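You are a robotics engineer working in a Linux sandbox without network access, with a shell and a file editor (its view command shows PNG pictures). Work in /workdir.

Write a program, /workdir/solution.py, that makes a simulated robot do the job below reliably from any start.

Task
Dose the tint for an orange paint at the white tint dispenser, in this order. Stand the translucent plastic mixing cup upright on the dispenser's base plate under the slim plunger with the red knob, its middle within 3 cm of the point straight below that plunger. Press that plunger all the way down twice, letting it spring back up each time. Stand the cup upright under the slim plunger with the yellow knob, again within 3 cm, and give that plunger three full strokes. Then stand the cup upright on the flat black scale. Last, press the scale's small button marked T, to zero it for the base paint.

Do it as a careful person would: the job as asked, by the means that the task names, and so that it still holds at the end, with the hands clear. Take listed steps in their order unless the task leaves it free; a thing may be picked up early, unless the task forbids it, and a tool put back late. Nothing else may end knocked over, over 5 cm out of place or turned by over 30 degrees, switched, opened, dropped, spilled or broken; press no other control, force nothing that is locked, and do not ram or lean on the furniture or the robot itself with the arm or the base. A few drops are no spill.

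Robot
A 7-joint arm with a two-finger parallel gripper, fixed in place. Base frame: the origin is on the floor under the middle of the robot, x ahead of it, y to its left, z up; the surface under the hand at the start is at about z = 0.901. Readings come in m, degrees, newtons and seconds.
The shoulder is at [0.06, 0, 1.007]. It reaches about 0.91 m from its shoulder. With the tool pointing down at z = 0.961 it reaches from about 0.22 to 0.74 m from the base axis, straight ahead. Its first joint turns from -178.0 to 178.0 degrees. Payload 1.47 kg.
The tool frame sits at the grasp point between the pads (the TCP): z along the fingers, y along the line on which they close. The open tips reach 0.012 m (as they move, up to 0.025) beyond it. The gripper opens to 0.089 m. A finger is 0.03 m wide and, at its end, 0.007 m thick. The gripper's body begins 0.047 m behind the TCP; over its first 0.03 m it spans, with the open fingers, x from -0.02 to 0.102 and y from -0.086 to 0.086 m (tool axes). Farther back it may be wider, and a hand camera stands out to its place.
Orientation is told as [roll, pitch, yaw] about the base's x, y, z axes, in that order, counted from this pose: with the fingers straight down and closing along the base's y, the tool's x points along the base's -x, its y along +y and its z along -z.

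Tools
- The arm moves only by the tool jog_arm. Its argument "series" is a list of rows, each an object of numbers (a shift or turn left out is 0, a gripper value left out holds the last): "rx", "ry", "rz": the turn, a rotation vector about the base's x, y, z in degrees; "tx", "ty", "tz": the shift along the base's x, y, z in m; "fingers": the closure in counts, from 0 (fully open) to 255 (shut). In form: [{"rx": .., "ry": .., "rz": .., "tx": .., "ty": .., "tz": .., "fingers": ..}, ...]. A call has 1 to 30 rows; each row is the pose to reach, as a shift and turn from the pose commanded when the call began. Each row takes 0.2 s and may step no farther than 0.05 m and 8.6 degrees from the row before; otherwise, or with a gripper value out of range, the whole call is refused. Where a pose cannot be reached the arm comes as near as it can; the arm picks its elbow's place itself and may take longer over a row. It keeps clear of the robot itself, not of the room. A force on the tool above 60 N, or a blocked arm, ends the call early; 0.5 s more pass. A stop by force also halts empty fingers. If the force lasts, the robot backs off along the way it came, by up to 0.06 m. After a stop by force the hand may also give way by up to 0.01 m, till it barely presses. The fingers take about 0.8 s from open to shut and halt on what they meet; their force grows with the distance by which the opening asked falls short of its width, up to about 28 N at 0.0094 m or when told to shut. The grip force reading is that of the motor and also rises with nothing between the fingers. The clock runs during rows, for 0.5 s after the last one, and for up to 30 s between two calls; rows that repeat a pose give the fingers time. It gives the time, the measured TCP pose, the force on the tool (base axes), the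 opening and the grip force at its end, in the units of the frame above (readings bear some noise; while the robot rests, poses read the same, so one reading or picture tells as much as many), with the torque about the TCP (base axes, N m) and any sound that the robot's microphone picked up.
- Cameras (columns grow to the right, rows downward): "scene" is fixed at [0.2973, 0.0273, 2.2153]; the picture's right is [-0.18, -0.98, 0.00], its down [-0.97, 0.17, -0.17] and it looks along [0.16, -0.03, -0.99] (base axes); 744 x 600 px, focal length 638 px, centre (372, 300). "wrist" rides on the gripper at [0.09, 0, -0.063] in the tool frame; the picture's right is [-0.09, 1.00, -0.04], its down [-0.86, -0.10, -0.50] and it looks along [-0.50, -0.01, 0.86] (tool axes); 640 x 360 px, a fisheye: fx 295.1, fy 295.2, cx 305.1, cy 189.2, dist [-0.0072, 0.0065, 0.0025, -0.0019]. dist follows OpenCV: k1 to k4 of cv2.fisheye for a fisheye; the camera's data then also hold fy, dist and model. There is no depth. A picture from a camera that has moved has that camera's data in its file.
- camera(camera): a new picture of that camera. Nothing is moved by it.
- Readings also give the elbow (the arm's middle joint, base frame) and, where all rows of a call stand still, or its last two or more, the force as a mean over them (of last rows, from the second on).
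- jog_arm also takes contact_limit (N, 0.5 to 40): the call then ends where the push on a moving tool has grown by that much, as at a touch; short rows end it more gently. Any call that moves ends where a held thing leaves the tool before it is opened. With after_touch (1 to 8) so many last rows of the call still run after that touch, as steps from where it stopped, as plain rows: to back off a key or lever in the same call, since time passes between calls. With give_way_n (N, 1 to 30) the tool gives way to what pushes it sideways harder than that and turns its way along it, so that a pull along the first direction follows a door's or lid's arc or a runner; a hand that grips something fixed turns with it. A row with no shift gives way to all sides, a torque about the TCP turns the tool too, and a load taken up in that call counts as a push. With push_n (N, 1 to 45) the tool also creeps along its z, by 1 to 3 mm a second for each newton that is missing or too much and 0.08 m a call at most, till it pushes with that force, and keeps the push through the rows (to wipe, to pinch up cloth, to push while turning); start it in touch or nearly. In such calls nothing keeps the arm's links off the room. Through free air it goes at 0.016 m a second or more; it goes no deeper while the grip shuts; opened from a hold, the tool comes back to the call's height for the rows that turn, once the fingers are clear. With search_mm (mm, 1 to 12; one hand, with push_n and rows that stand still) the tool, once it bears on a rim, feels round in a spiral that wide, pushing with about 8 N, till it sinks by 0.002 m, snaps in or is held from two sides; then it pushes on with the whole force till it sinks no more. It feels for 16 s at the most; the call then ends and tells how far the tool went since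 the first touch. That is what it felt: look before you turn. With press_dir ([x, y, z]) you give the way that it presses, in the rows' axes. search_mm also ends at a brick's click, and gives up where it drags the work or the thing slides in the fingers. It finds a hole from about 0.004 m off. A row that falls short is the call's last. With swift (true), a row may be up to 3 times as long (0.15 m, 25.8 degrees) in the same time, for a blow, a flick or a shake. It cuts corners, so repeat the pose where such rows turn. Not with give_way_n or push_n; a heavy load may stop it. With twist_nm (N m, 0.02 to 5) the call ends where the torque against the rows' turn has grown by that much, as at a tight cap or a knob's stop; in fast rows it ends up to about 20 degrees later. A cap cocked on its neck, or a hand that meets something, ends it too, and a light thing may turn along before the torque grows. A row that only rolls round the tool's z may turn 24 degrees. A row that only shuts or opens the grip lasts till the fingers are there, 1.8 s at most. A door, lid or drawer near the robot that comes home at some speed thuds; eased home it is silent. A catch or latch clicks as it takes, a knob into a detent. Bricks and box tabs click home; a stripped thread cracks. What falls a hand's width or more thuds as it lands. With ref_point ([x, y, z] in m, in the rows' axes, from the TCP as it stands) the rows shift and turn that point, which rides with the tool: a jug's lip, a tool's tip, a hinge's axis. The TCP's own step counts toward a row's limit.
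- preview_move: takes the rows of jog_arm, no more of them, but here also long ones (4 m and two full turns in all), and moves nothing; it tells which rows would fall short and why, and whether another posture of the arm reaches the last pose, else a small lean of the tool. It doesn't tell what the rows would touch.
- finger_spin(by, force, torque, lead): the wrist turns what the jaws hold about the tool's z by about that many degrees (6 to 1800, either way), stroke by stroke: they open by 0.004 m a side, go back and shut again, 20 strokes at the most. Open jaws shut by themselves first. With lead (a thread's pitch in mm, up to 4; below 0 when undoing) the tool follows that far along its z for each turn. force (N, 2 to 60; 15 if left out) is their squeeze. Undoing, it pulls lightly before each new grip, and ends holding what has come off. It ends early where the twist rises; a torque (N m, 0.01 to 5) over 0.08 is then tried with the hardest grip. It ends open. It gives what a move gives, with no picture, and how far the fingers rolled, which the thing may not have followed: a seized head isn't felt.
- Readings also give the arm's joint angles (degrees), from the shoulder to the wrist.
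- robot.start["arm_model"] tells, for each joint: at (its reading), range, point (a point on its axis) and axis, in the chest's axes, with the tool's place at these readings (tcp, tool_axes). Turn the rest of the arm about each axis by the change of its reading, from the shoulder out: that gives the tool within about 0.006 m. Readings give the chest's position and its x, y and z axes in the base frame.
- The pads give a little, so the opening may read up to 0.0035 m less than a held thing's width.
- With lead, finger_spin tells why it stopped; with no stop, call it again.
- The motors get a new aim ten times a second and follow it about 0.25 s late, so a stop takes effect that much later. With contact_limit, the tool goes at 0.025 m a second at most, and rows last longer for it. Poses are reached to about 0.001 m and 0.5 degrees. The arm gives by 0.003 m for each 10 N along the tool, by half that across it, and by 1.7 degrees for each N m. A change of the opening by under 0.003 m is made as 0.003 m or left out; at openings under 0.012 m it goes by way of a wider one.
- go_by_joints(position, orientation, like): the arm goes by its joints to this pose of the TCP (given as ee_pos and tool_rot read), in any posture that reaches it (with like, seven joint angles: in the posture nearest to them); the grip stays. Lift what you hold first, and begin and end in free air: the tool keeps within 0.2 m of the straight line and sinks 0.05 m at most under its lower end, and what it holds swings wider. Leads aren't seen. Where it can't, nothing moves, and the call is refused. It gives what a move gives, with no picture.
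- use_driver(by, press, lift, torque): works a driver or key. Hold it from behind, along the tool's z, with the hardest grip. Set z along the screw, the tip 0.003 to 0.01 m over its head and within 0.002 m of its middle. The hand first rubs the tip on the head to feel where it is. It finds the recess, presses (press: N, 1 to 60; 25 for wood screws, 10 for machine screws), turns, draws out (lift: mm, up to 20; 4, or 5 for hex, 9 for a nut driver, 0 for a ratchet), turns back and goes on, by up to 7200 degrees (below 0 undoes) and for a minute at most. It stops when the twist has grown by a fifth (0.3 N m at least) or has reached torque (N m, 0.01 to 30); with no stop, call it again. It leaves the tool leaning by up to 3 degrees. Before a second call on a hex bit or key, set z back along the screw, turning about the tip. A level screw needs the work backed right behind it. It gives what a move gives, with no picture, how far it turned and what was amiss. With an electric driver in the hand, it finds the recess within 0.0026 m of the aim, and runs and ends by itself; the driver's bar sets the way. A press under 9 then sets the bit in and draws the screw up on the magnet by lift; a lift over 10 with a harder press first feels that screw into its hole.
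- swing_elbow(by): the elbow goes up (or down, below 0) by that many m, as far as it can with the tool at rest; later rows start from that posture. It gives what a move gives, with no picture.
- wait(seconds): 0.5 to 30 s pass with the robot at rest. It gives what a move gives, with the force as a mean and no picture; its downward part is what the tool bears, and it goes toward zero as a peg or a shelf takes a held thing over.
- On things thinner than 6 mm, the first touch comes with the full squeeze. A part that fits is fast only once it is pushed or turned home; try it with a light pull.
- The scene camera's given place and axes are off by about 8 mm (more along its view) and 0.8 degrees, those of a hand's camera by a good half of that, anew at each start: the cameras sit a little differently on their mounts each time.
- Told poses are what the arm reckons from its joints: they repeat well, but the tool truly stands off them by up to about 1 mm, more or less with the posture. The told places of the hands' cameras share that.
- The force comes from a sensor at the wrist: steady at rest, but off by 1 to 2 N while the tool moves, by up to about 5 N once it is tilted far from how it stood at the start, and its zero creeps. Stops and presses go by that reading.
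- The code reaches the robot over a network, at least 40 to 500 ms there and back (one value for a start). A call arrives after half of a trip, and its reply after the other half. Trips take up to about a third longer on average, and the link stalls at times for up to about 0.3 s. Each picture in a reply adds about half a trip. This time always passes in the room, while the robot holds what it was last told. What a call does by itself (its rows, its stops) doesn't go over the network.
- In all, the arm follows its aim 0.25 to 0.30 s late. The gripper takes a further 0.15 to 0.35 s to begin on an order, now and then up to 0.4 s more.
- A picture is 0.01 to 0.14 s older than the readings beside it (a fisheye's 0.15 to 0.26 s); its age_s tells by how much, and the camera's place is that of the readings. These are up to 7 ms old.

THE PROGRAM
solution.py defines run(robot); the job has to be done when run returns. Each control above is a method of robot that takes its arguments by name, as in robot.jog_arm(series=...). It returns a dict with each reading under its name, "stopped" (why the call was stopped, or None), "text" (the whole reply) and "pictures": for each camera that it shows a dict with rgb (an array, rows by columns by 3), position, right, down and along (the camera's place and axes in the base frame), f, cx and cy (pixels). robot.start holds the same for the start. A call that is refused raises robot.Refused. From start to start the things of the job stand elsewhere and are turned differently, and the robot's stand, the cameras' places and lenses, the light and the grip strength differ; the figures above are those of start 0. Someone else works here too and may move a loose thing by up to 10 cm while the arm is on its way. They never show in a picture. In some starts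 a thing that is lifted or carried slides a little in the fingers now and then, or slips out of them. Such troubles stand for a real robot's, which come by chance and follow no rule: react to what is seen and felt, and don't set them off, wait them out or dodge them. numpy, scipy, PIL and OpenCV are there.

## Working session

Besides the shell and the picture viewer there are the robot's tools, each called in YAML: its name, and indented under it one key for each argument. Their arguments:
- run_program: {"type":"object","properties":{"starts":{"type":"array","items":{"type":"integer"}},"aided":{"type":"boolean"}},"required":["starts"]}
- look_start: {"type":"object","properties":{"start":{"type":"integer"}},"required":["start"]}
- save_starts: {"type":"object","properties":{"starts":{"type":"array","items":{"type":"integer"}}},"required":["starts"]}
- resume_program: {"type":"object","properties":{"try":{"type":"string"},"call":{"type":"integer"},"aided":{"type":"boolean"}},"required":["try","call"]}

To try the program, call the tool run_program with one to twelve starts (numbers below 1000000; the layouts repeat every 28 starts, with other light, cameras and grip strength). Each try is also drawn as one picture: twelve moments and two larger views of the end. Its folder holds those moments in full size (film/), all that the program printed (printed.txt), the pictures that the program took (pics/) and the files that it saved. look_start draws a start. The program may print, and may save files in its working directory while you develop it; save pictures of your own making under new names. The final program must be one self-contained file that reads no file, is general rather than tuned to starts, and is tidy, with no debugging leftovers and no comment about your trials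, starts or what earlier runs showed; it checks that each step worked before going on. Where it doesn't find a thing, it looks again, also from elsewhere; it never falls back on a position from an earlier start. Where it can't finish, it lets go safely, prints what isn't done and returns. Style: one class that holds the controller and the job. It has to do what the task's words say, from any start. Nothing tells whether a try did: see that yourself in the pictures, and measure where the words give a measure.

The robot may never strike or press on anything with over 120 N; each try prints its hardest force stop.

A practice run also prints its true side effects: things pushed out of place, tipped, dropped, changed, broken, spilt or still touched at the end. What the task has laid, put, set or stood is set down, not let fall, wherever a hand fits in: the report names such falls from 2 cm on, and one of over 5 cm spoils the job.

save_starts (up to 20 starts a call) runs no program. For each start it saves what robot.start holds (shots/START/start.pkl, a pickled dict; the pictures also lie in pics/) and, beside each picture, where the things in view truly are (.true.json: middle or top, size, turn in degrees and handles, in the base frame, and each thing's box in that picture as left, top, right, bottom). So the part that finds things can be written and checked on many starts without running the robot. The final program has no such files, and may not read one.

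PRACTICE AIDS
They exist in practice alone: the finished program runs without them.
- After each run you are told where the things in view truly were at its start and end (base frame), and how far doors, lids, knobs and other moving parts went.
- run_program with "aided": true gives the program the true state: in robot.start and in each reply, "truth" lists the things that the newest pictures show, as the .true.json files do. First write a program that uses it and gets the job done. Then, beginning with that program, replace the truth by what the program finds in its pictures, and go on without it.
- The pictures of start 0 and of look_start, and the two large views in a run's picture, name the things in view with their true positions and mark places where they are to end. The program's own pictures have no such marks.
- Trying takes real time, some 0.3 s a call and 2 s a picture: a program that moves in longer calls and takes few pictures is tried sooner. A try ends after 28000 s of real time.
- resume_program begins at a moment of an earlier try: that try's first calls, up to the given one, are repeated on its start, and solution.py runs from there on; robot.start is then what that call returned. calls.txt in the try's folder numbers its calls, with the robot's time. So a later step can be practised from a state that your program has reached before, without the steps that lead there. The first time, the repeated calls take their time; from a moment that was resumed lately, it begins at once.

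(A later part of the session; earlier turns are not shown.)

run_program:
  starts: [35,36,59,61,85,104,122,125,162,186]
  aided: true

```text
start 35: the program ran to its end; ended at 177 s after 157 calls; force stops 0; side effects: none; picture: runs/013_start35/film.png
truly, at the start (base frame, m): mixing cup middle [0.247, 0.346, 0.953], turned -114.0 degrees; tint dispenser stand top [0.404, 0.509, 0.91], turned -46.0 degrees; red tint plunger middle [0.272, 0.632, 1.267], slid to -0.0 (shut 0.0, open 0.016); yellow tint plunger middle [0.355, 0.545, 1.267], slid to -0.0 (shut 0.0, open 0.016); paint scale pan top [0.035, 0.611, 0.916], turned -47.0 degrees; paint scale tare button middle [-0.004, 0.5, 0.917], slid to -0.0 (shut 0.0, open 0.002); eggshell paint tin middle [0.441, 0.122, 0.962], turned -11.0 degrees; paint tin lid middle [0.371, 0.25, 1.008], turned -75.0 degrees; white base tin middle [0.371, 0.25, 0.951], turned -75.0 degrees; paint shaker door middle [0.67, -0.07, 1.143], turned to 0.0 degrees (shut 0.0, open 105.0); black tint plunger middle [0.521, 0.372, 1.267], slid to -0.0 (shut 0.0, open 0.016); paddle stick middle [0.202, 0.271, 0.9], turned -46.0 degrees; blue tint plunger middle [0.438, 0.459, 1.267], slid to -0.0 (shut 0.0, open 0.016)
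truly, at the end (base frame, m): mixing cup middle [0.034, 0.612, 0.971], turned -57.0 degrees; tint dispenser stand top [0.404, 0.509, 0.91], turned -46.0 degrees; red tint plunger middle [0.272, 0.632, 1.267], slid to -0.0 (shut 0.0, open 0.016); yellow tint plunger middle [0.355, 0.545, 1.267], slid to -0.0 (shut 0.0, open 0.016); paint scale pan top [0.035, 0.611, 0.916], turned -47.0 degrees; paint scale tare button middle [-0.004, 0.5, 0.917], slid to -0.0 (shut 0.0, open 0.002); paint scale middle [0.022, 0.599, 0.907], turned -47.0 degrees; air vent cover middle [0.113, 0.442, 0.908], turned -138.0 degrees; paddle stick middle [0.202, 0.271, 0.9], turned -46.0 degrees; label printer print button middle [0.184, 0.838, 1.004], slid to -0.0 (shut 0.0, open 0.004); label printer power switch middle [0.129, 0.896, 1.001], turned to -12.0 degrees (shut -12.0, open 12.0)
truly, parts that move: red tint plunger slides from 0 (shut) to 16 (open) mm: -0 at the start, -0 to 16 on the way, -0 at the end; yellow tint plunger slides from 0 (shut) to 16 (open) mm: -0 at the start, -0 to 16 on the way, -0 at the end; paint scale tare button slides from 0 (shut) to 2 (open) mm: -0 at the start, -0 to 2 on the way, -0 at the end; paint shaker door turns from 0 (shut) to 105 (open) degrees: 0 at the start, 0 to 0 on the way, 0 at the end; black tint plunger slides from 0 (shut) to 16 (open) mm: -0 at the start, -0 to -0 on the way, -0 at the end; blue tint plunger slides from 0 (shut) to 16 (open) mm: -0 at the start, -0 to -0 on the way, -0 at the end; label printer print button slides from 0 (shut) to 4 (open) mm: -0 at the start, -0 to -0 on the way, -0 at the end; label printer power switch turns from -12 (shut) to 12 (open) degrees: -12 at the start, -12 to -12 on the way,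 -12 at the end

start 36: the program ran to its end; ended at 165 s after 164 calls; force stops 0; side effects: none; picture: runs/013_start36/film.png
truly, at the start (base frame, m): mixing cup middle [0.411, 0.414, 0.946], turned -69.0 degrees; tint dispenser stand top [0.665, 0.226, 0.903], turned -49.0 degrees; red tint plunger middle [0.54, 0.355, 1.261], slid to -0.0 (shut 0.0, open 0.016); yellow tint plunger middle [0.619, 0.264, 1.261], slid to -0.0 (shut 0.0, open 0.016); paint scale pan top [0.218, 0.435, 0.909], turned -51.0 degrees; paint scale tare button middle [0.172, 0.327, 0.91], slid to -0.0 (shut 0.0, open 0.002); paint tin lid middle [0.53, 0.08, 1.002], turned -53.0 degrees; paddle stick middle [0.378, 0.098, 0.894], turned -52.0 degrees; white base tin middle [0.53, 0.081, 0.945], turned -53.0 degrees; blue tint plunger middle [0.697, 0.174, 1.261], slid to -0.0 (shut 0.0, open 0.016); eggshell paint tin middle [0.601, -0.073, 0.955], turned -65.0 degrees; air vent cover middle [0.269, 0.277, 0.901], turned -137.0 degrees
truly, at the end (base frame, m): mixing cup middle [0.218, 0.435, 0.964], turned -30.0 degrees; tint dispenser stand top [0.665, 0.226, 0.903], turned -49.0 degrees; red tint plunger middle [0.54, 0.355, 1.261], slid to -0.0 (shut 0.0, open 0.016); yellow tint plunger middle [0.619, 0.264, 1.261], slid to -0.0 (shut 0.0, open 0.016); paint scale pan top [0.218, 0.435, 0.909], turned -51.0 degrees; paint scale tare button middle [0.172, 0.327, 0.91], slid to -0.0 (shut 0.0, open 0.002); paint scale middle [0.204, 0.424, 0.9], turned -51.0 degrees; air vent cover middle [0.269, 0.277, 0.901], turned -137.0 degrees; paddle stick middle [0.378, 0.098, 0.894], turned -52.0 degrees; label printer print button middle [0.463,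 0.566, 0.997], slid to -0.0 (shut 0.0, open 0.004); spray booth fan switch middle [0.108, 0.59, 1.362], turned to -12.0 degrees (shut -12.0, open 12.0); label printer power switch middle [0.411, 0.627, 0.994], turned to -12.0 degrees (shut -12.0, open 12.0); paint tin lid middle [0.53, 0.08, 1.002], turned -53.0 degrees
truly, parts that move: red tint plunger slides from 0 (shut) to 16 (open) mm: -0 at the start, -0 to 16 on the way, -0 at the end; yellow tint plunger slides from 0 (shut) to 16 (open) mm: -0 at the start, -0 to 16 on the way, -0 at the end; paint scale tare button slides from 0 (shut) to 2 (open) mm: -0 at the start, -0 to 2 on the way, -0 at the end; blue tint plunger slides from 0 (shut) to 16 (open) mm: -0 at the start, -0 to -0 on the way, -0 at the end; black tint plunger slides from 0 (shut) to 16 (open) mm: -0 at the start, -0 to -0 on the way, -0 at the end; spray booth fan switch turns from -12 (shut) to 12 (open) degrees: -12 at the start, -12 to -12 on the way, -12 at the end; label printer print button slides from 0 (shut) to 4 (open) mm: -0 at the start, -0 to -0 on the way, -0 at the end; label printer power switch turns from -12 (shut) to 12 (open) degrees: -12 at the start, -12 to -12 on the way, -12 at the end

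start 59: the program ran to its end; ended at 194 s after 158 calls; force stops 0; side effects: none; picture: runs/013_start59/film.png
truly, at the start (base frame, m): mixing cup middle [0.395, -0.312, 0.959], turned 138.0 degrees; tint dispenser stand top [0.468, -0.522, 0.916], turned -135.0 degrees; red tint plunger middle [0.588, -0.387, 1.274], slid to -0.0 (shut 0.0, open 0.016); yellow tint plunger middle [0.503, -0.473, 1.274], slid to -0.0 (shut 0.0, open 0.016); paint scale pan top [0.656, -0.065, 0.922], turned -144.0 degrees; paint scale tare button middle [0.55, -0.013, 0.923], slid to -0.0 (shut 0.0, open 0.002); air vent cover middle [0.486, -0.127, 0.914], turned 144.0 degrees; paddle stick middle [0.299, -0.247, 0.907], turned -135.0 degrees; paint scale middle [0.645, -0.05, 0.913], turned -144.0 degrees
truly, at the end (base frame, m): mixing cup middle [0.656, -0.065, 0.977], turned 179.0 degrees; tint dispenser stand top [0.468, -0.522, 0.916], turned -135.0 degrees; red tint plunger middle [0.588, -0.387, 1.274], slid to -0.0 (shut 0.0, open 0.016); yellow tint plunger middle [0.503, -0.473, 1.274], slid to -0.0 (shut 0.0, open 0.016); paint scale pan top [0.656, -0.065, 0.922], turned -144.0 degrees; paint scale tare button middle [0.55, -0.013, 0.923], slid to -0.0 (shut 0.0, open 0.002); paint scale middle [0.645, -0.05, 0.913], turned -144.0 degrees; air vent cover middle [0.486, -0.127, 0.914], turned 144.0 degrees; spray booth fan switch middle [0.787, 0.062, 1.375], turned to -12.0 degrees (shut -12.0, open 12.0); label printer print button middle [0.792, -0.294, 1.01], slid to -0.0 (shut 0.0, open 0.004); label printer power switch middle [0.848, -0.237, 1.007], turned to -12.0 degrees (shut -12.0, open 12.0); paddle stick middle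 [0.299, -0.247, 0.907], turned -135.0 degrees
truly, parts that move: red tint plunger slides from 0 (shut) to 16 (open) mm: -0 at the start, -0 to 16 on the way, -0 at the end; yellow tint plunger slides from 0 (shut) to 16 (open) mm: -0 at the start, -0 to 16 on the way, -0 at the end; paint scale tare button slides from 0 (shut) to 2 (open) mm: -0 at the start, -0 to 2 on the way, -0 at the end; blue tint plunger slides from 0 (shut) to 16 (open) mm: -0 at the start, -0 to -0 on the way, -0 at the end; black tint plunger slides from 0 (shut) to 16 (open) mm: -0 at the start, -0 to -0 on the way, -0 at the end; spray booth fan switch turns from -12 (shut) to 12 (open) degrees: -12 at the start, -12 to -12 on the way, -12 at the end; label printer print button slides from 0 (shut) to 4 (open) mm: -0 at the start, -0 to -0 on the way, -0 at the end; label printer power switch turns from -12 (shut) to 12 (open) degrees: -12 at the start, -12 to -12 on the way, -12 at the end

start 61: the program ran to its end; ended at 152 s after 156 calls; force stops 0; side effects: none; picture: runs/013_start61/film.png
truly, at the start (base frame, m): mixing cup middle [0.367, 0.265, 0.963], turned -19.0 degrees; tint dispenser stand top [0.619, 0.297, 0.919], turned -43.0 degrees; red tint plunger middle [0.481, 0.413, 1.277], slid to -0.0 (shut 0.0, open 0.016); yellow tint plunger middle [0.568, 0.331, 1.277], slid to -0.0 (shut 0.0, open 0.016); paint scale pan top [0.164, 0.472, 0.925], turned -43.0 degrees; paint scale tare button middle [0.134, 0.359, 0.926], slid to -0.0 (shut 0.0, open 0.002); paint tin lid middle [0.508, 0.119, 1.017], turned -60.0 degrees; paddle stick middle [0.362, 0.12, 0.91], turned -45.0 degrees; white base tin middle [0.508, 0.119, 0.961],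 turned -60.0 degrees; eggshell paint tin middle [0.596, -0.016, 0.971], turned -1.0 degrees; blue tint plunger middle [0.656, 0.248, 1.277], slid to -0.0 (shut 0.0, open 0.016); air vent cover middle [0.233, 0.29, 0.917], turned -133.0 degrees; black tint plunger middle [0.743, 0.166, 1.277], slid to -0.0 (shut 0.0, open 0.016)
truly, at the end (base frame, m): mixing cup middle [0.164, 0.473, 0.981], turned 17.0 degrees; tint dispenser stand top [0.619, 0.297, 0.919], turned -43.0 degrees; red tint plunger middle [0.481, 0.413, 1.277], slid to -0.0 (shut 0.0, open 0.016); yellow tint plunger middle [0.568, 0.331, 1.277], slid to -0.0 (shut 0.0, open 0.016); paint scale pan top [0.164, 0.472, 0.925], turned -43.0 degrees; paint scale tare button middle [0.134, 0.359, 0.926], slid to -0.0 (shut 0.0, open 0.002); paint scale middle [0.152, 0.459, 0.916], turned -43.0 degrees; air vent cover middle [0.233, 0.29, 0.917], turned -133.0 degrees; label printer print button middle [0.384, 0.616, 1.013], slid to -0.0 (shut 0.0, open 0.004); label printer power switch middle [0.326, 0.671, 1.01], turned to -12.0 degrees (shut -12.0, open 12.0); spray booth fan switch middle [0.028, 0.604, 1.378], turned to -12.0 degrees (shut -12.0, open 12.0); paddle stick middle [0.362, 0.12, 0.91], turned -45.0 degrees
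truly, parts that move: red tint plunger slides from 0 (shut) to 16 (open) mm: -0 at the start, -0 to 16 on the way, -0 at the end; yellow tint plunger slides from 0 (shut) to 16 (open) mm: -0 at the start, -0 to 16 on the way, -0 at the end; paint scale tare button slides from 0 (shut) to 2 (open) mm: -0 at the start, -0 to 2 on the way, -0 at the end; blue tint plunger slides from 0 (shut) to 16 (open) mm: -0 at the start, -0 to -0 on the way, -0 at the end; black tint plunger slides from 0 (shut) to 16 (open) mm: -0 at the start, -0 to -0 on the way, -0 at the end; spray booth fan switch turns from -12 (shut) to 12 (open) degrees: -12 at the start, -12 to -12 on the way, -12 at the end; label printer print button slides from 0 (shut) to 4 (open) mm: -0 at the start, -0 to -0 on the way, -0 at the end; label printer power switch turns from -12 (shut) to 12 (open) degrees: -12 at the start, -12 to -12 on the way, -12 at the end

start 85: the program ran to its end; ended at 236 s after 158 calls; force stops 0; side effects: none; picture: runs/013_start85/film.png
truly, at the start (base frame, m): mixing cup middle [0.428, 0.05, 0.956], turned 79.0 degrees; tint dispenser stand top [0.642, -0.043, 0.913], turned -94.0 degrees; red tint plunger middle [0.644, 0.137, 1.27], slid to -0.0 (shut 0.0, open 0.016); yellow tint plunger middle [0.636, 0.017, 1.27], slid to -0.0 (shut 0.0, open 0.016); paint scale pan top [0.474, 0.422, 0.919], turned -85.0 degrees; paint scale tare button middle [0.375, 0.359, 0.92], slid to -0.0 (shut 0.0, open 0.002); paint tin lid middle [0.437, -0.081, 1.011], turned -91.0 degrees; blue tint plunger middle [0.627, -0.102, 1.27], slid to -0.0 (shut 0.0, open 0.016); white base tin middle [0.437, -0.081, 0.954], turned -91.0 degrees; paddle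 stick middle [0.338, 0.063, 0.903], turned -94.0 degrees; air vent cover middle [0.392, 0.251, 0.911], turned 163.0 degrees; black tint plunger middle [0.619, -0.222, 1.27], slid to -0.0 (shut 0.0, open 0.016); eggshell paint tin middle [0.391, -0.219, 0.965], turned -44.0 degrees
truly, at the end (base frame, m): mixing cup middle [0.475, 0.423, 0.974], turned 136.0 degrees; tint dispenser stand top [0.642, -0.043, 0.913], turned -94.0 degrees; red tint plunger middle [0.644, 0.137, 1.27], slid to -0.0 (shut 0.0, open 0.016); yellow tint plunger middle [0.636, 0.017, 1.27], slid to -0.0 (shut 0.0, open 0.016); paint scale pan top [0.475, 0.423, 0.919], turned -85.0 degrees; paint scale tare button middle [0.375, 0.359, 0.92], slid to -0.0 (shut 0.0, open 0.002); paint scale middle [0.457, 0.421, 0.91], turned -85.0 degrees; air vent cover middle [0.392, 0.251, 0.911], turned 163.0 degrees; paddle stick middle [0.338, 0.063, 0.903], turned -94.0 degrees; label printer print button middle [0.739, 0.341, 1.006], slid to -0.0 (shut 0.0, open 0.004); label printer power switch middle [0.745, 0.421, 1.004], turned to -12.0 degrees (shut -12.0, open 12.0); spray booth fan switch middle [0.504, 0.608, 1.371], turned to -12.0 degrees (shut -12.0, open 12.0)
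truly, parts that move: red tint plunger slides from 0 (shut) to 16 (open) mm: -0 at the start, -0 to 16 on the way, -0 at the end; yellow tint plunger slides from 0 (shut) to 16 (open) mm: -0 at the start, -0 to 16 on the way, -0 at the end; paint scale tare button slides from 0 (shut) to 2 (open) mm: -0 at the start, -0 to 2 on the way, -0 at the end; blue tint plunger slides from 0 (shut) to 16 (open) mm: -0 at the start, -0 to -0 on the way, -0 at the end; black tint plunger slides from 0 (shut) to 16 (open) mm: -0 at the start, -0 to -0 on the way, -0 at the end; spray booth fan switch turns from -12 (shut) to 12 (open) degrees: -12 at the start, -12 to -12 on the way, -12 at the end; label printer print button slides from 0 (shut) to 4 (open) mm: -0 at the start, -0 to -0 on the way, -0 at the end; label printer power switch turns from -12 (shut) to 12 (open) degrees: -12 at the start, -12 to -12 on the way, -12 at the end

start 104: the program ran to its end; ended at 170 s after 160 calls; force stops 0; side effects: none; picture: runs/013_start104/film.png
truly, at the start (base frame, m): mixing cup middle [0.292, 0.318, 0.956], turned -124.0 degrees; tint dispenser stand top [0.52, 0.408, 0.913], turned -39.0 degrees; red tint plunger middle [0.374, 0.513, 1.27], slid to -0.0 (shut 0.0, open 0.016); yellow tint plunger middle [0.467, 0.438, 1.27], slid to -0.0 (shut 0.0, open 0.016); paint scale pan top [0.052, 0.532, 0.919], turned -42.0 degrees; paint scale tare button middle [0.023, 0.418, 0.92], slid to -0.0 (shut 0.0, open 0.002); paint tin lid middle [0.433, 0.219, 1.011], turned -13.0 degrees; eggshell paint tin middle [0.515, 0.1, 0.965], turned -23.0 degrees; white base tin middle [0.433, 0.219, 0.955], turned -13.0 degrees; paddle stick middle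 [0.272, 0.208, 0.904], turned -40.0 degrees; blue tint plunger middle [0.561, 0.363, 1.27], slid to -0.0 (shut 0.0, open 0.016); black tint plunger middle [0.654, 0.288, 1.27], slid to -0.0 (shut 0.0, open 0.016)
truly, at the end (base frame, m): mixing cup middle [0.053, 0.532, 0.974], turned -66.0 degrees; tint dispenser stand top [0.52, 0.408, 0.913], turned -39.0 degrees; red tint plunger middle [0.374, 0.513, 1.27], slid to -0.0 (shut 0.0, open 0.016); yellow tint plunger middle [0.467, 0.438, 1.27], slid to -0.0 (shut 0.0, open 0.016); paint scale pan top [0.052, 0.532, 0.919], turned -42.0 degrees; paint scale tare button middle [0.023, 0.418, 0.92], slid to -0.0 (shut 0.0, open 0.002); paint scale middle [0.04, 0.518, 0.91], turned -42.0 degrees; air vent cover middle [0.139, 0.376, 0.911], turned -123.0 degrees; label printer print button middle [0.26, 0.707, 1.007], slid to -0.0 (shut 0.0, open 0.004); paddle stick middle [0.272, 0.208, 0.904], turned -40.0 degrees; label printer power switch middle [0.198, 0.758, 1.004], turned to -12.0 degrees (shut -12.0, open 12.0)
truly, parts that move: red tint plunger slides from 0 (shut) to 16 (open) mm: -0 at the start, -0 to 16 on the way, -0 at the end; yellow tint plunger slides from 0 (shut) to 16 (open) mm: -0 at the start, -0 to 16 on the way, -0 at the end; paint scale tare button slides from 0 (shut) to 2 (open) mm: -0 at the start, -0 to 2 on the way, -0 at the end; blue tint plunger slides from 0 (shut) to 16 (open) mm: -0 at the start, -0 to -0 on the way, -0 at the end; black tint plunger slides from 0 (shut) to 16 (open) mm: -0 at the start, -0 to -0 on the way, -0 at the end; label printer print button slides from 0 (shut) to 4 (open) mm: -0 at the start, -0 to -0 on the way, -0 at the end; label printer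 power switch turns from -12 (shut) to 12 (open) degrees: -12 at the start, -12 to -12 on the way, -12 at the end; label printer lid turns from 0 (shut) to 100 (open) degrees: -0 at the start, -0 to -0 on the way, -0 at the end

start 122: the program ran to its end; ended at 146 s after 156 calls; force stops 0; side effects: none; picture: runs/013_start122/film.png
truly, at the start (base frame, m): mixing cup middle [0.476, 0.111, 0.963], turned 71.0 degrees; tint dispenser stand top [0.662, -0.05, 0.92], turned -91.0 degrees; red tint plunger middle [0.656, 0.13, 1.277], slid to -0.0 (shut 0.0, open 0.016); yellow tint plunger middle [0.653, 0.01, 1.277], slid to -0.0 (shut 0.0, open 0.016); paint scale pan top [0.48, 0.419, 0.926], turned -98.0 degrees; paint scale tare button middle [0.37, 0.378, 0.927], slid to -0.0 (shut 0.0, open 0.002); paint tin lid middle [0.449, -0.06, 1.018], turned -107.0 degrees; blue tint plunger middle [0.651, -0.11, 1.277], slid to -0.0 (shut 0.0, open 0.016); white base tin middle [0.449, -0.06, 0.961], turned -107.0 degrees; paddle stick middle [0.355, 0.078, 0.91], turned -91.0 degrees; air vent cover middle [0.399, 0.27, 0.918], turned 168.0 degrees; black tint plunger middle [0.648, -0.23, 1.277], slid to -0.0 (shut 0.0, open 0.016); eggshell paint tin middle [0.414, -0.217, 0.972], turned -87.0 degrees
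truly, at the end (base frame, m): mixing cup middle [0.48, 0.419, 0.981], turned 125.0 degrees; tint dispenser stand top [0.662, -0.05, 0.92], turned -91.0 degrees; red tint plunger middle [0.656, 0.13, 1.277], slid to -0.0 (shut 0.0, open 0.016); yellow tint plunger middle [0.653, 0.01, 1.277], slid to -0.0 (shut 0.0, open 0.016); paint scale pan top [0.48, 0.419, 0.926], turned -98.0 degrees; paint scale tare button middle [0.37, 0.378, 0.927], slid to -0.0 (shut 0.0, open 0.002); paint scale middle [0.463, 0.421, 0.917], turned -98.0 degrees; air vent cover middle [0.399, 0.27, 0.918], turned 168.0 degrees; paddle stick middle [0.355, 0.078, 0.91], turned -91.0 degrees; label printer print button middle [0.741, 0.338, 1.013], slid to -0.0 (shut 0.0, open 0.004); label printer power switch middle [0.743, 0.418, 1.011], turned to -12.0 degrees (shut -12.0, open 12.0)
truly, parts that move: red tint plunger slides from 0 (shut) to 16 (open) mm: -0 at the start, -0 to 16 on the way, -0 at the end; yellow tint plunger slides from 0 (shut) to 16 (open) mm: -0 at the start, -0 to 16 on the way, -0 at the end; paint scale tare button slides from 0 (shut) to 2 (open) mm: -0 at the start, -0 to 2 on the way, -0 at the end; blue tint plunger slides from 0 (shut) to 16 (open) mm: -0 at the start, -0 to -0 on the way, -0 at the end; black tint plunger slides from 0 (shut) to 16 (open) mm: -0 at the start, -0 to -0 on the way, -0 at the end; label printer print button slides from 0 (shut) to 4 (open) mm: -0 at the start, -0 to -0 on the way, -0 at the end; label printer power switch turns from -12 (shut) to 12 (open) degrees: -12 at the start, -12 to -12 on the way, -12 at the end; label printer lid turns from 0 (shut) to 100 (open) degrees: -0 at the start, -0 to -0 on the way,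 -0 at the end

start 125: the program ran to its end; ended at 184 s after 156 calls; force stops 0; side effects: none; picture: runs/013_start125/film.png
truly, at the start (base frame, m): mixing cup middle [0.438, 0.144, 0.947], turned 149.0 degrees; tint dispenser stand top [0.612, 0.224, 0.904], turned -49.0 degrees; red tint plunger middle [0.485, 0.353, 1.262], slid to -0.0 (shut 0.0, open 0.016); yellow tint plunger middle [0.565, 0.263, 1.262], slid to -0.0 (shut 0.0, open 0.016); paint scale pan top [0.208, 0.406, 0.91], turned -35.0 degrees; paint scale tare button middle [0.193, 0.29, 0.911], slid to -0.0 (shut 0.0, open 0.002); paint tin lid middle [0.511, 0.021, 1.002], turned -5.0 degrees; paddle stick middle [0.349, 0.054, 0.895], turned -49.0 degrees; white base tin middle [0.511, 0.021, 0.946], turned -5.0 degrees; blue tint plunger middle [0.644, 0.173, 1.262], slid to -0.0 (shut 0.0, open 0.016); air vent cover middle [0.259, 0.221, 0.902], turned -142.0 degrees; eggshell paint tin middle [0.588, -0.108, 0.956], turned -27.0 degrees; black tint plunger middle [0.723, 0.083, 1.262], slid to -0.0 (shut 0.0, open 0.016)
truly, at the end (base frame, m): mixing cup middle [0.211, 0.408, 0.965], turned -160.0 degrees; tint dispenser stand top [0.612, 0.224, 0.904], turned -49.0 degrees; red tint plunger middle [0.485, 0.353, 1.262], slid to -0.0 (shut 0.0, open 0.016); yellow tint plunger middle [0.565, 0.263, 1.262], slid to -0.0 (shut 0.0, open 0.016); paint scale pan top [0.208, 0.407, 0.91], turned -35.0 degrees; paint scale tare button middle [0.193, 0.29, 0.911], slid to -0.0 (shut 0.0, open 0.002); paint scale middle [0.198, 0.392, 0.901], turned -35.0 degrees; air vent cover middle [0.259, 0.221, 0.902], turned -142.0 degrees; paddle stick middle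 [0.349, 0.054, 0.895], turned -49.0 degrees; label printer print button middle [0.407, 0.563, 0.998], slid to -0.0 (shut 0.0, open 0.004); label printer power switch middle [0.354, 0.624, 0.995], turned to -12.0 degrees (shut -12.0, open 12.0); paint tin lid middle [0.511, 0.021, 1.002], turned -5.0 degrees; white base tin middle [0.511, 0.021, 0.946], turned -5.0 degrees
truly, parts that move: red tint plunger slides from 0 (shut) to 16 (open) mm: -0 at the start, -0 to 16 on the way, -0 at the end; yellow tint plunger slides from 0 (shut) to 16 (open) mm: -0 at the start, -0 to 16 on the way, -0 at the end; paint scale tare button slides from 0 (shut) to 2 (open) mm: -0 at the start, -0 to 0.9 on the way, -0 at the end; blue tint plunger slides from 0 (shut) to 16 (open) mm: -0 at the start, -0 to -0 on the way, -0 at the end; black tint plunger slides from 0 (shut) to 16 (open) mm: -0 at the start, -0 to -0 on the way, -0 at the end; label printer print button slides from 0 (shut) to 4 (open) mm: -0 at the start, -0 to -0 on the way, -0 at the end; label printer power switch turns from -12 (shut) to 12 (open) degrees: -12 at the start, -12 to -12 on the way, -12 at the end; label printer lid turns from 0 (shut) to 100 (open) degrees: -0 at the start, -0 to -0 on the way, -0 at the end

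start 162: the program ran to its end; ended at 162 s after 162 calls; force stops 0; side effects: none; picture: runs/013_start162/film.png
truly, at the start (base frame, m): mixing cup middle [0.35, -0.238, 0.947], turned -56.0 degrees; tint dispenser stand top [0.414, -0.456, 0.904], turned -135.0 degrees; red tint plunger middle [0.533, -0.321, 1.261], slid to -0.0 (shut 0.0, open 0.016); yellow tint plunger middle [0.449, -0.407, 1.261], slid to -0.0 (shut 0.0, open 0.016); paint scale pan top [0.565, -0.038, 0.91], turned -146.0 degrees; paint scale tare button middle [0.461, 0.017, 0.911], slid to -0.0 (shut 0.0, open 0.002); air vent cover middle [0.391, -0.097, 0.902], turned 126.0 degrees; paint scale middle [0.555, -0.023, 0.901], turned -146.0 degrees; paddle stick middle [0.229, -0.202, 0.894], turned -135.0 degrees
truly, at the end (base frame, m): mixing cup middle [0.569, -0.042, 0.965], turned -12.0 degrees; tint dispenser stand top [0.414, -0.456, 0.904], turned -135.0 degrees; red tint plunger middle [0.533, -0.321, 1.261], slid to -0.0 (shut 0.0, open 0.016); yellow tint plunger middle [0.449, -0.407, 1.261], slid to -0.0 (shut 0.0, open 0.016); paint scale pan top [0.565, -0.038, 0.91], turned -146.0 degrees; paint scale tare button middle [0.461, 0.017, 0.911], slid to -0.0 (shut 0.0, open 0.002); paint scale middle [0.555, -0.023, 0.901], turned -146.0 degrees; air vent cover middle [0.391, -0.097, 0.902], turned 126.0 degrees; label printer print button middle [0.738, -0.228, 0.997], slid to -0.0 (shut 0.0, open 0.004); paddle stick middle [0.229, -0.202, 0.894], turned -135.0 degrees; label printer power switch middle [0.794, -0.171, 0.995], turned to -12.0 degrees (shut -12.0, open 12.0)
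truly, parts that move: red tint plunger slides from 0 (shut) to 16 (open) mm: -0 at the start, -0 to 16 on the way, -0 at the end; yellow tint plunger slides from 0 (shut) to 16 (open) mm: -0 at the start, -0 to 16 on the way, -0 at the end; paint scale tare button slides from 0 (shut) to 2 (open) mm: -0 at the start, -0 to 2 on the way, -0 at the end; blue tint plunger slides from 0 (shut) to 16 (open) mm: -0 at the start, -0 to -0 on the way, -0 at the end; black tint plunger slides from 0 (shut) to 16 (open) mm: -0 at the start, -0 to -0 on the way, -0 at the end; label printer print button slides from 0 (shut) to 4 (open) mm: -0 at the start, -0 to -0 on the way, -0 at the end; label printer power switch turns from -12 (shut) to 12 (open) degrees: -12 at the start, -12 to -12 on the way, -12 at the end; label printer lid turns from 0 (shut) to 100 (open) degrees: -0 at the start, -0 to -0 on the way, -0 at the end

start 186: the program ran to its end; ended at 198 s after 168 calls; force stops 0; side effects: none; picture: runs/013_start186/film.png
truly, at the start (base frame, m): mixing cup middle [0.372, 0.257, 0.962], turned 142.0 degrees; tint dispenser stand top [0.641, 0.3, 0.919], turned -41.0 degrees; red tint plunger middle [0.498, 0.409, 1.276], slid to -0.0 (shut 0.0, open 0.016); yellow tint plunger middle [0.589, 0.331, 1.276], slid to -0.0 (shut 0.0, open 0.016); paint scale pan top [0.162, 0.443, 0.925], turned -36.0 degrees; paint scale tare button middle [0.145, 0.327, 0.926], slid to -0.0 (shut 0.0, open 0.002); paint tin lid middle [0.527, 0.136, 1.017], turned -19.0 degrees; paddle stick middle [0.358, 0.134, 0.909], turned -41.0 degrees; white base tin middle [0.527, 0.136, 0.96], turned -19.0 degrees; eggshell paint tin middle [0.616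, -0.012, 0.971], turned -19.0 degrees; air vent cover middle [0.244, 0.285, 0.917], turned -131.0 degrees; blue tint plunger middle [0.68, 0.253, 1.276], slid to -0.0 (shut 0.0, open 0.016)
truly, at the end (base frame, m): mixing cup middle [0.164, 0.446, 0.98], turned -176.0 degrees; tint dispenser stand top [0.641, 0.3, 0.919], turned -41.0 degrees; red tint plunger middle [0.498, 0.409, 1.276], slid to -0.0 (shut 0.0, open 0.016); yellow tint plunger middle [0.589, 0.331, 1.276], slid to -0.0 (shut 0.0, open 0.016); paint scale pan top [0.162, 0.443, 0.925], turned -36.0 degrees; paint scale tare button middle [0.145, 0.327, 0.926], slid to -0.0 (shut 0.0, open 0.002); paint scale middle [0.151, 0.429, 0.916], turned -36.0 degrees; air vent cover middle [0.244, 0.285, 0.917], turned -131.0 degrees; paddle stick middle [0.358, 0.134, 0.909], turned -41.0 degrees; label printer print button middle [0.391, 0.607, 1.013], slid to -0.0 (shut 0.0, open 0.004); spray booth fan switch middle [0.037, 0.578, 1.377], turned to -12.0 degrees (shut -12.0, open 12.0); label printer power switch middle [0.331, 0.66, 1.01], turned to -12.0 degrees (shut -12.0, open 12.0); paint tin lid middle [0.527, 0.136, 1.017], turned -19.0 degrees
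truly, parts that move: red tint plunger slides from 0 (shut) to 16 (open) mm: -0 at the start, -0 to 16 on the way, -0 at the end; yellow tint plunger slides from 0 (shut) to 16 (open) mm: -0 at the start, -0 to 16 on the way, -0 at the end; paint scale tare button slides from 0 (shut) to 2 (open) mm: -0 at the start, -0 to 2 on the way, -0 at the end; blue tint plunger slides from 0 (shut) to 16 (open) mm: -0 at the start, -0 to -0 on the way, -0 at the end; black tint plunger slides from 0 (shut) to 16 (open) mm: -0 at the start, -0 to -0 on the way, -0 at the end; spray booth fan switch turns from -12 (shut) to 12 (open) degrees: -12 at the start, -12 to -12 on the way, -12 at the end; label printer print button slides from 0 (shut) to 4 (open) mm: -0 at the start, -0 to -0 on the way, -0 at the end; label printer power switch turns from -12 (shut) to 12 (open) degrees: -12 at the start, -12 to -12 on the way, -12 at the end
```

```bash
cd /workdir; python3 dev/summ0.py 013 | grep -v "heard click"
```

```text
== 013_start104
   above 58.7 swivel [1, -32, -39, -45] -42
  press [(-16.6, 12.6, 0.016), (-16.8, 16.9, 0.016)]
   above 102.7 swivel [0, -33, -39, -44] -41
   held1 138.4   shifted heading 10
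  qmin [ -42  -55  -26   58  -63    7 -174] qmax [ 90   8  72 159  22 114 -72] elz 1.21
== 013_start122
   knob 2.5   shifted heading 6
   above 46.0 swivel [18, 38, 51] 50
  press [(-17.1, 15.1, 0.016), (-17.3, 20.9, 0.016)]
   above 82.9 swivel [43] 43
   tared 144.8 resync
  qmin [  76  -50 -132   64  -77   18 -172] qmax [173  34 -24 141  19 116 -57] elz 1.23
== 013_start125
   near 28.9   shifted heading -14
   above 62.7 swivel [3, 30, 43] 43
  press [(-16.9, 14.5, 0.016), (-17.0, 20.4, 0.016)]
   above 109.4 swivel [34, 46] 46
   held1 149.2   shifted heading 6
  SLID held3 155.4 CUP ([0.211, 0.408, 0.971], 3) [0.036, 0.04, 0.039] gap 0.0093 q [120, -52, -3 was [0.037 0.04  0.035]
  SLID heldscene 155.4 CUP ([0.211, 0.408, 0.971], 3) [0.036, 0.04, 0.039] gap 0.0093 q [120, -52 was [0.036 0.04  0.039]
  qmin [  38  -61  -70   62  -94   41 -150] qmax [133   6  14 160  -3 114 -69] elz 1.19
== 013_start162
   above 48.5 swivel [61] 61
  press [(-18.5, 38.1, 0.016), (-18.6, 44.1, 0.016)]
   above 91.7 swivel [56] 56
  qmin [  38  -69  -81   64  -91   63 -141] qmax [ 79  12 -25 157 -26 126 -57] elz 1.15
== 013_start186
   above 63.1 swivel [1, -31, -39, -44] -44
  press [(-17.5, 40.9, 0.0159), (-17.7, 45.3, 0.016)]
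   above 118.5 swivel [6, 35, 47] 47
   held1 163.1   shifted heading 10
   tared 195.9 resync
  qmin [ -70  -59  -21   54  -89   11 -175] qmax [ 63  60 153 162  25 113 -71] elz 1.2
== 013_start35
   knob 4.6   shifted heading 6
   above 58.4 swivel [25, 44] 42
  press [(-17.2, 12.2, 0.016), (-17.4, 16.3, 0.016)]
  SLID held2 85.5 CUP ([0.31, 0.588, 0.976], 2) [0.036, 0.042, 0.038] gap 0.0101 q [26, 23, 65, 1 was [0.037 0.041 0.034]
   above 104.5 swivel [4, 34, 47] 47
   held1 142.1   shifted heading 6
  qmin [ -10  -46  -26   59  -78   18 -159] qmax [ 84  33 110 152   2 114 -55] elz 1.24
== 013_start36
   above 52.5 swivel [3, 31, 44] 44
  press [(-16.6, 16.1, 0.0157), (-17.1, 20.9, 0.016)]
   above 92.0 swivel [34, 48] 47
  qmin [  56  -57  -86   58  -92   36 -150] qmax [143  10   3 151  -6 114 -68] elz 1.2
== 013_start59
   knob 4.2   shifted heading 10
   above 62.2 swivel [-17, -42] -37
  press [(-16.9, 15.9, 0.016), (-17.1, 20.2, 0.016)]
   above 112.1 swivel [28, 44] 43
  qmin [  12  -41 -149   61  -76   17 -169] qmax [145  52 -23 147  18 115 -71] elz 1.19
== 013_start61
   above 48.6 swivel [2, 32, 45] 45
  press [(-18.3, 14.0, 0.016), (-18.4, 19.9, 0.016)]
   above 87.3 swivel [40, 53] 53
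  qmin [  41  -58  -79   58  -94   36 -152] qmax [152   8  14 158  -4 113 -66] elz 1.2
== 013_start85
   above 78.2 swivel [11, 35, 49] 49
  press [(-17.4, 19.7, 0.016), (-17.5, 25.2, 0.016)]
   above 137.2 swivel [44] 45
  qmin [  68  -61  -91   57  -88   52 -146] qmax [144  16 -14 152   7 117 -57] elz 1.19
```

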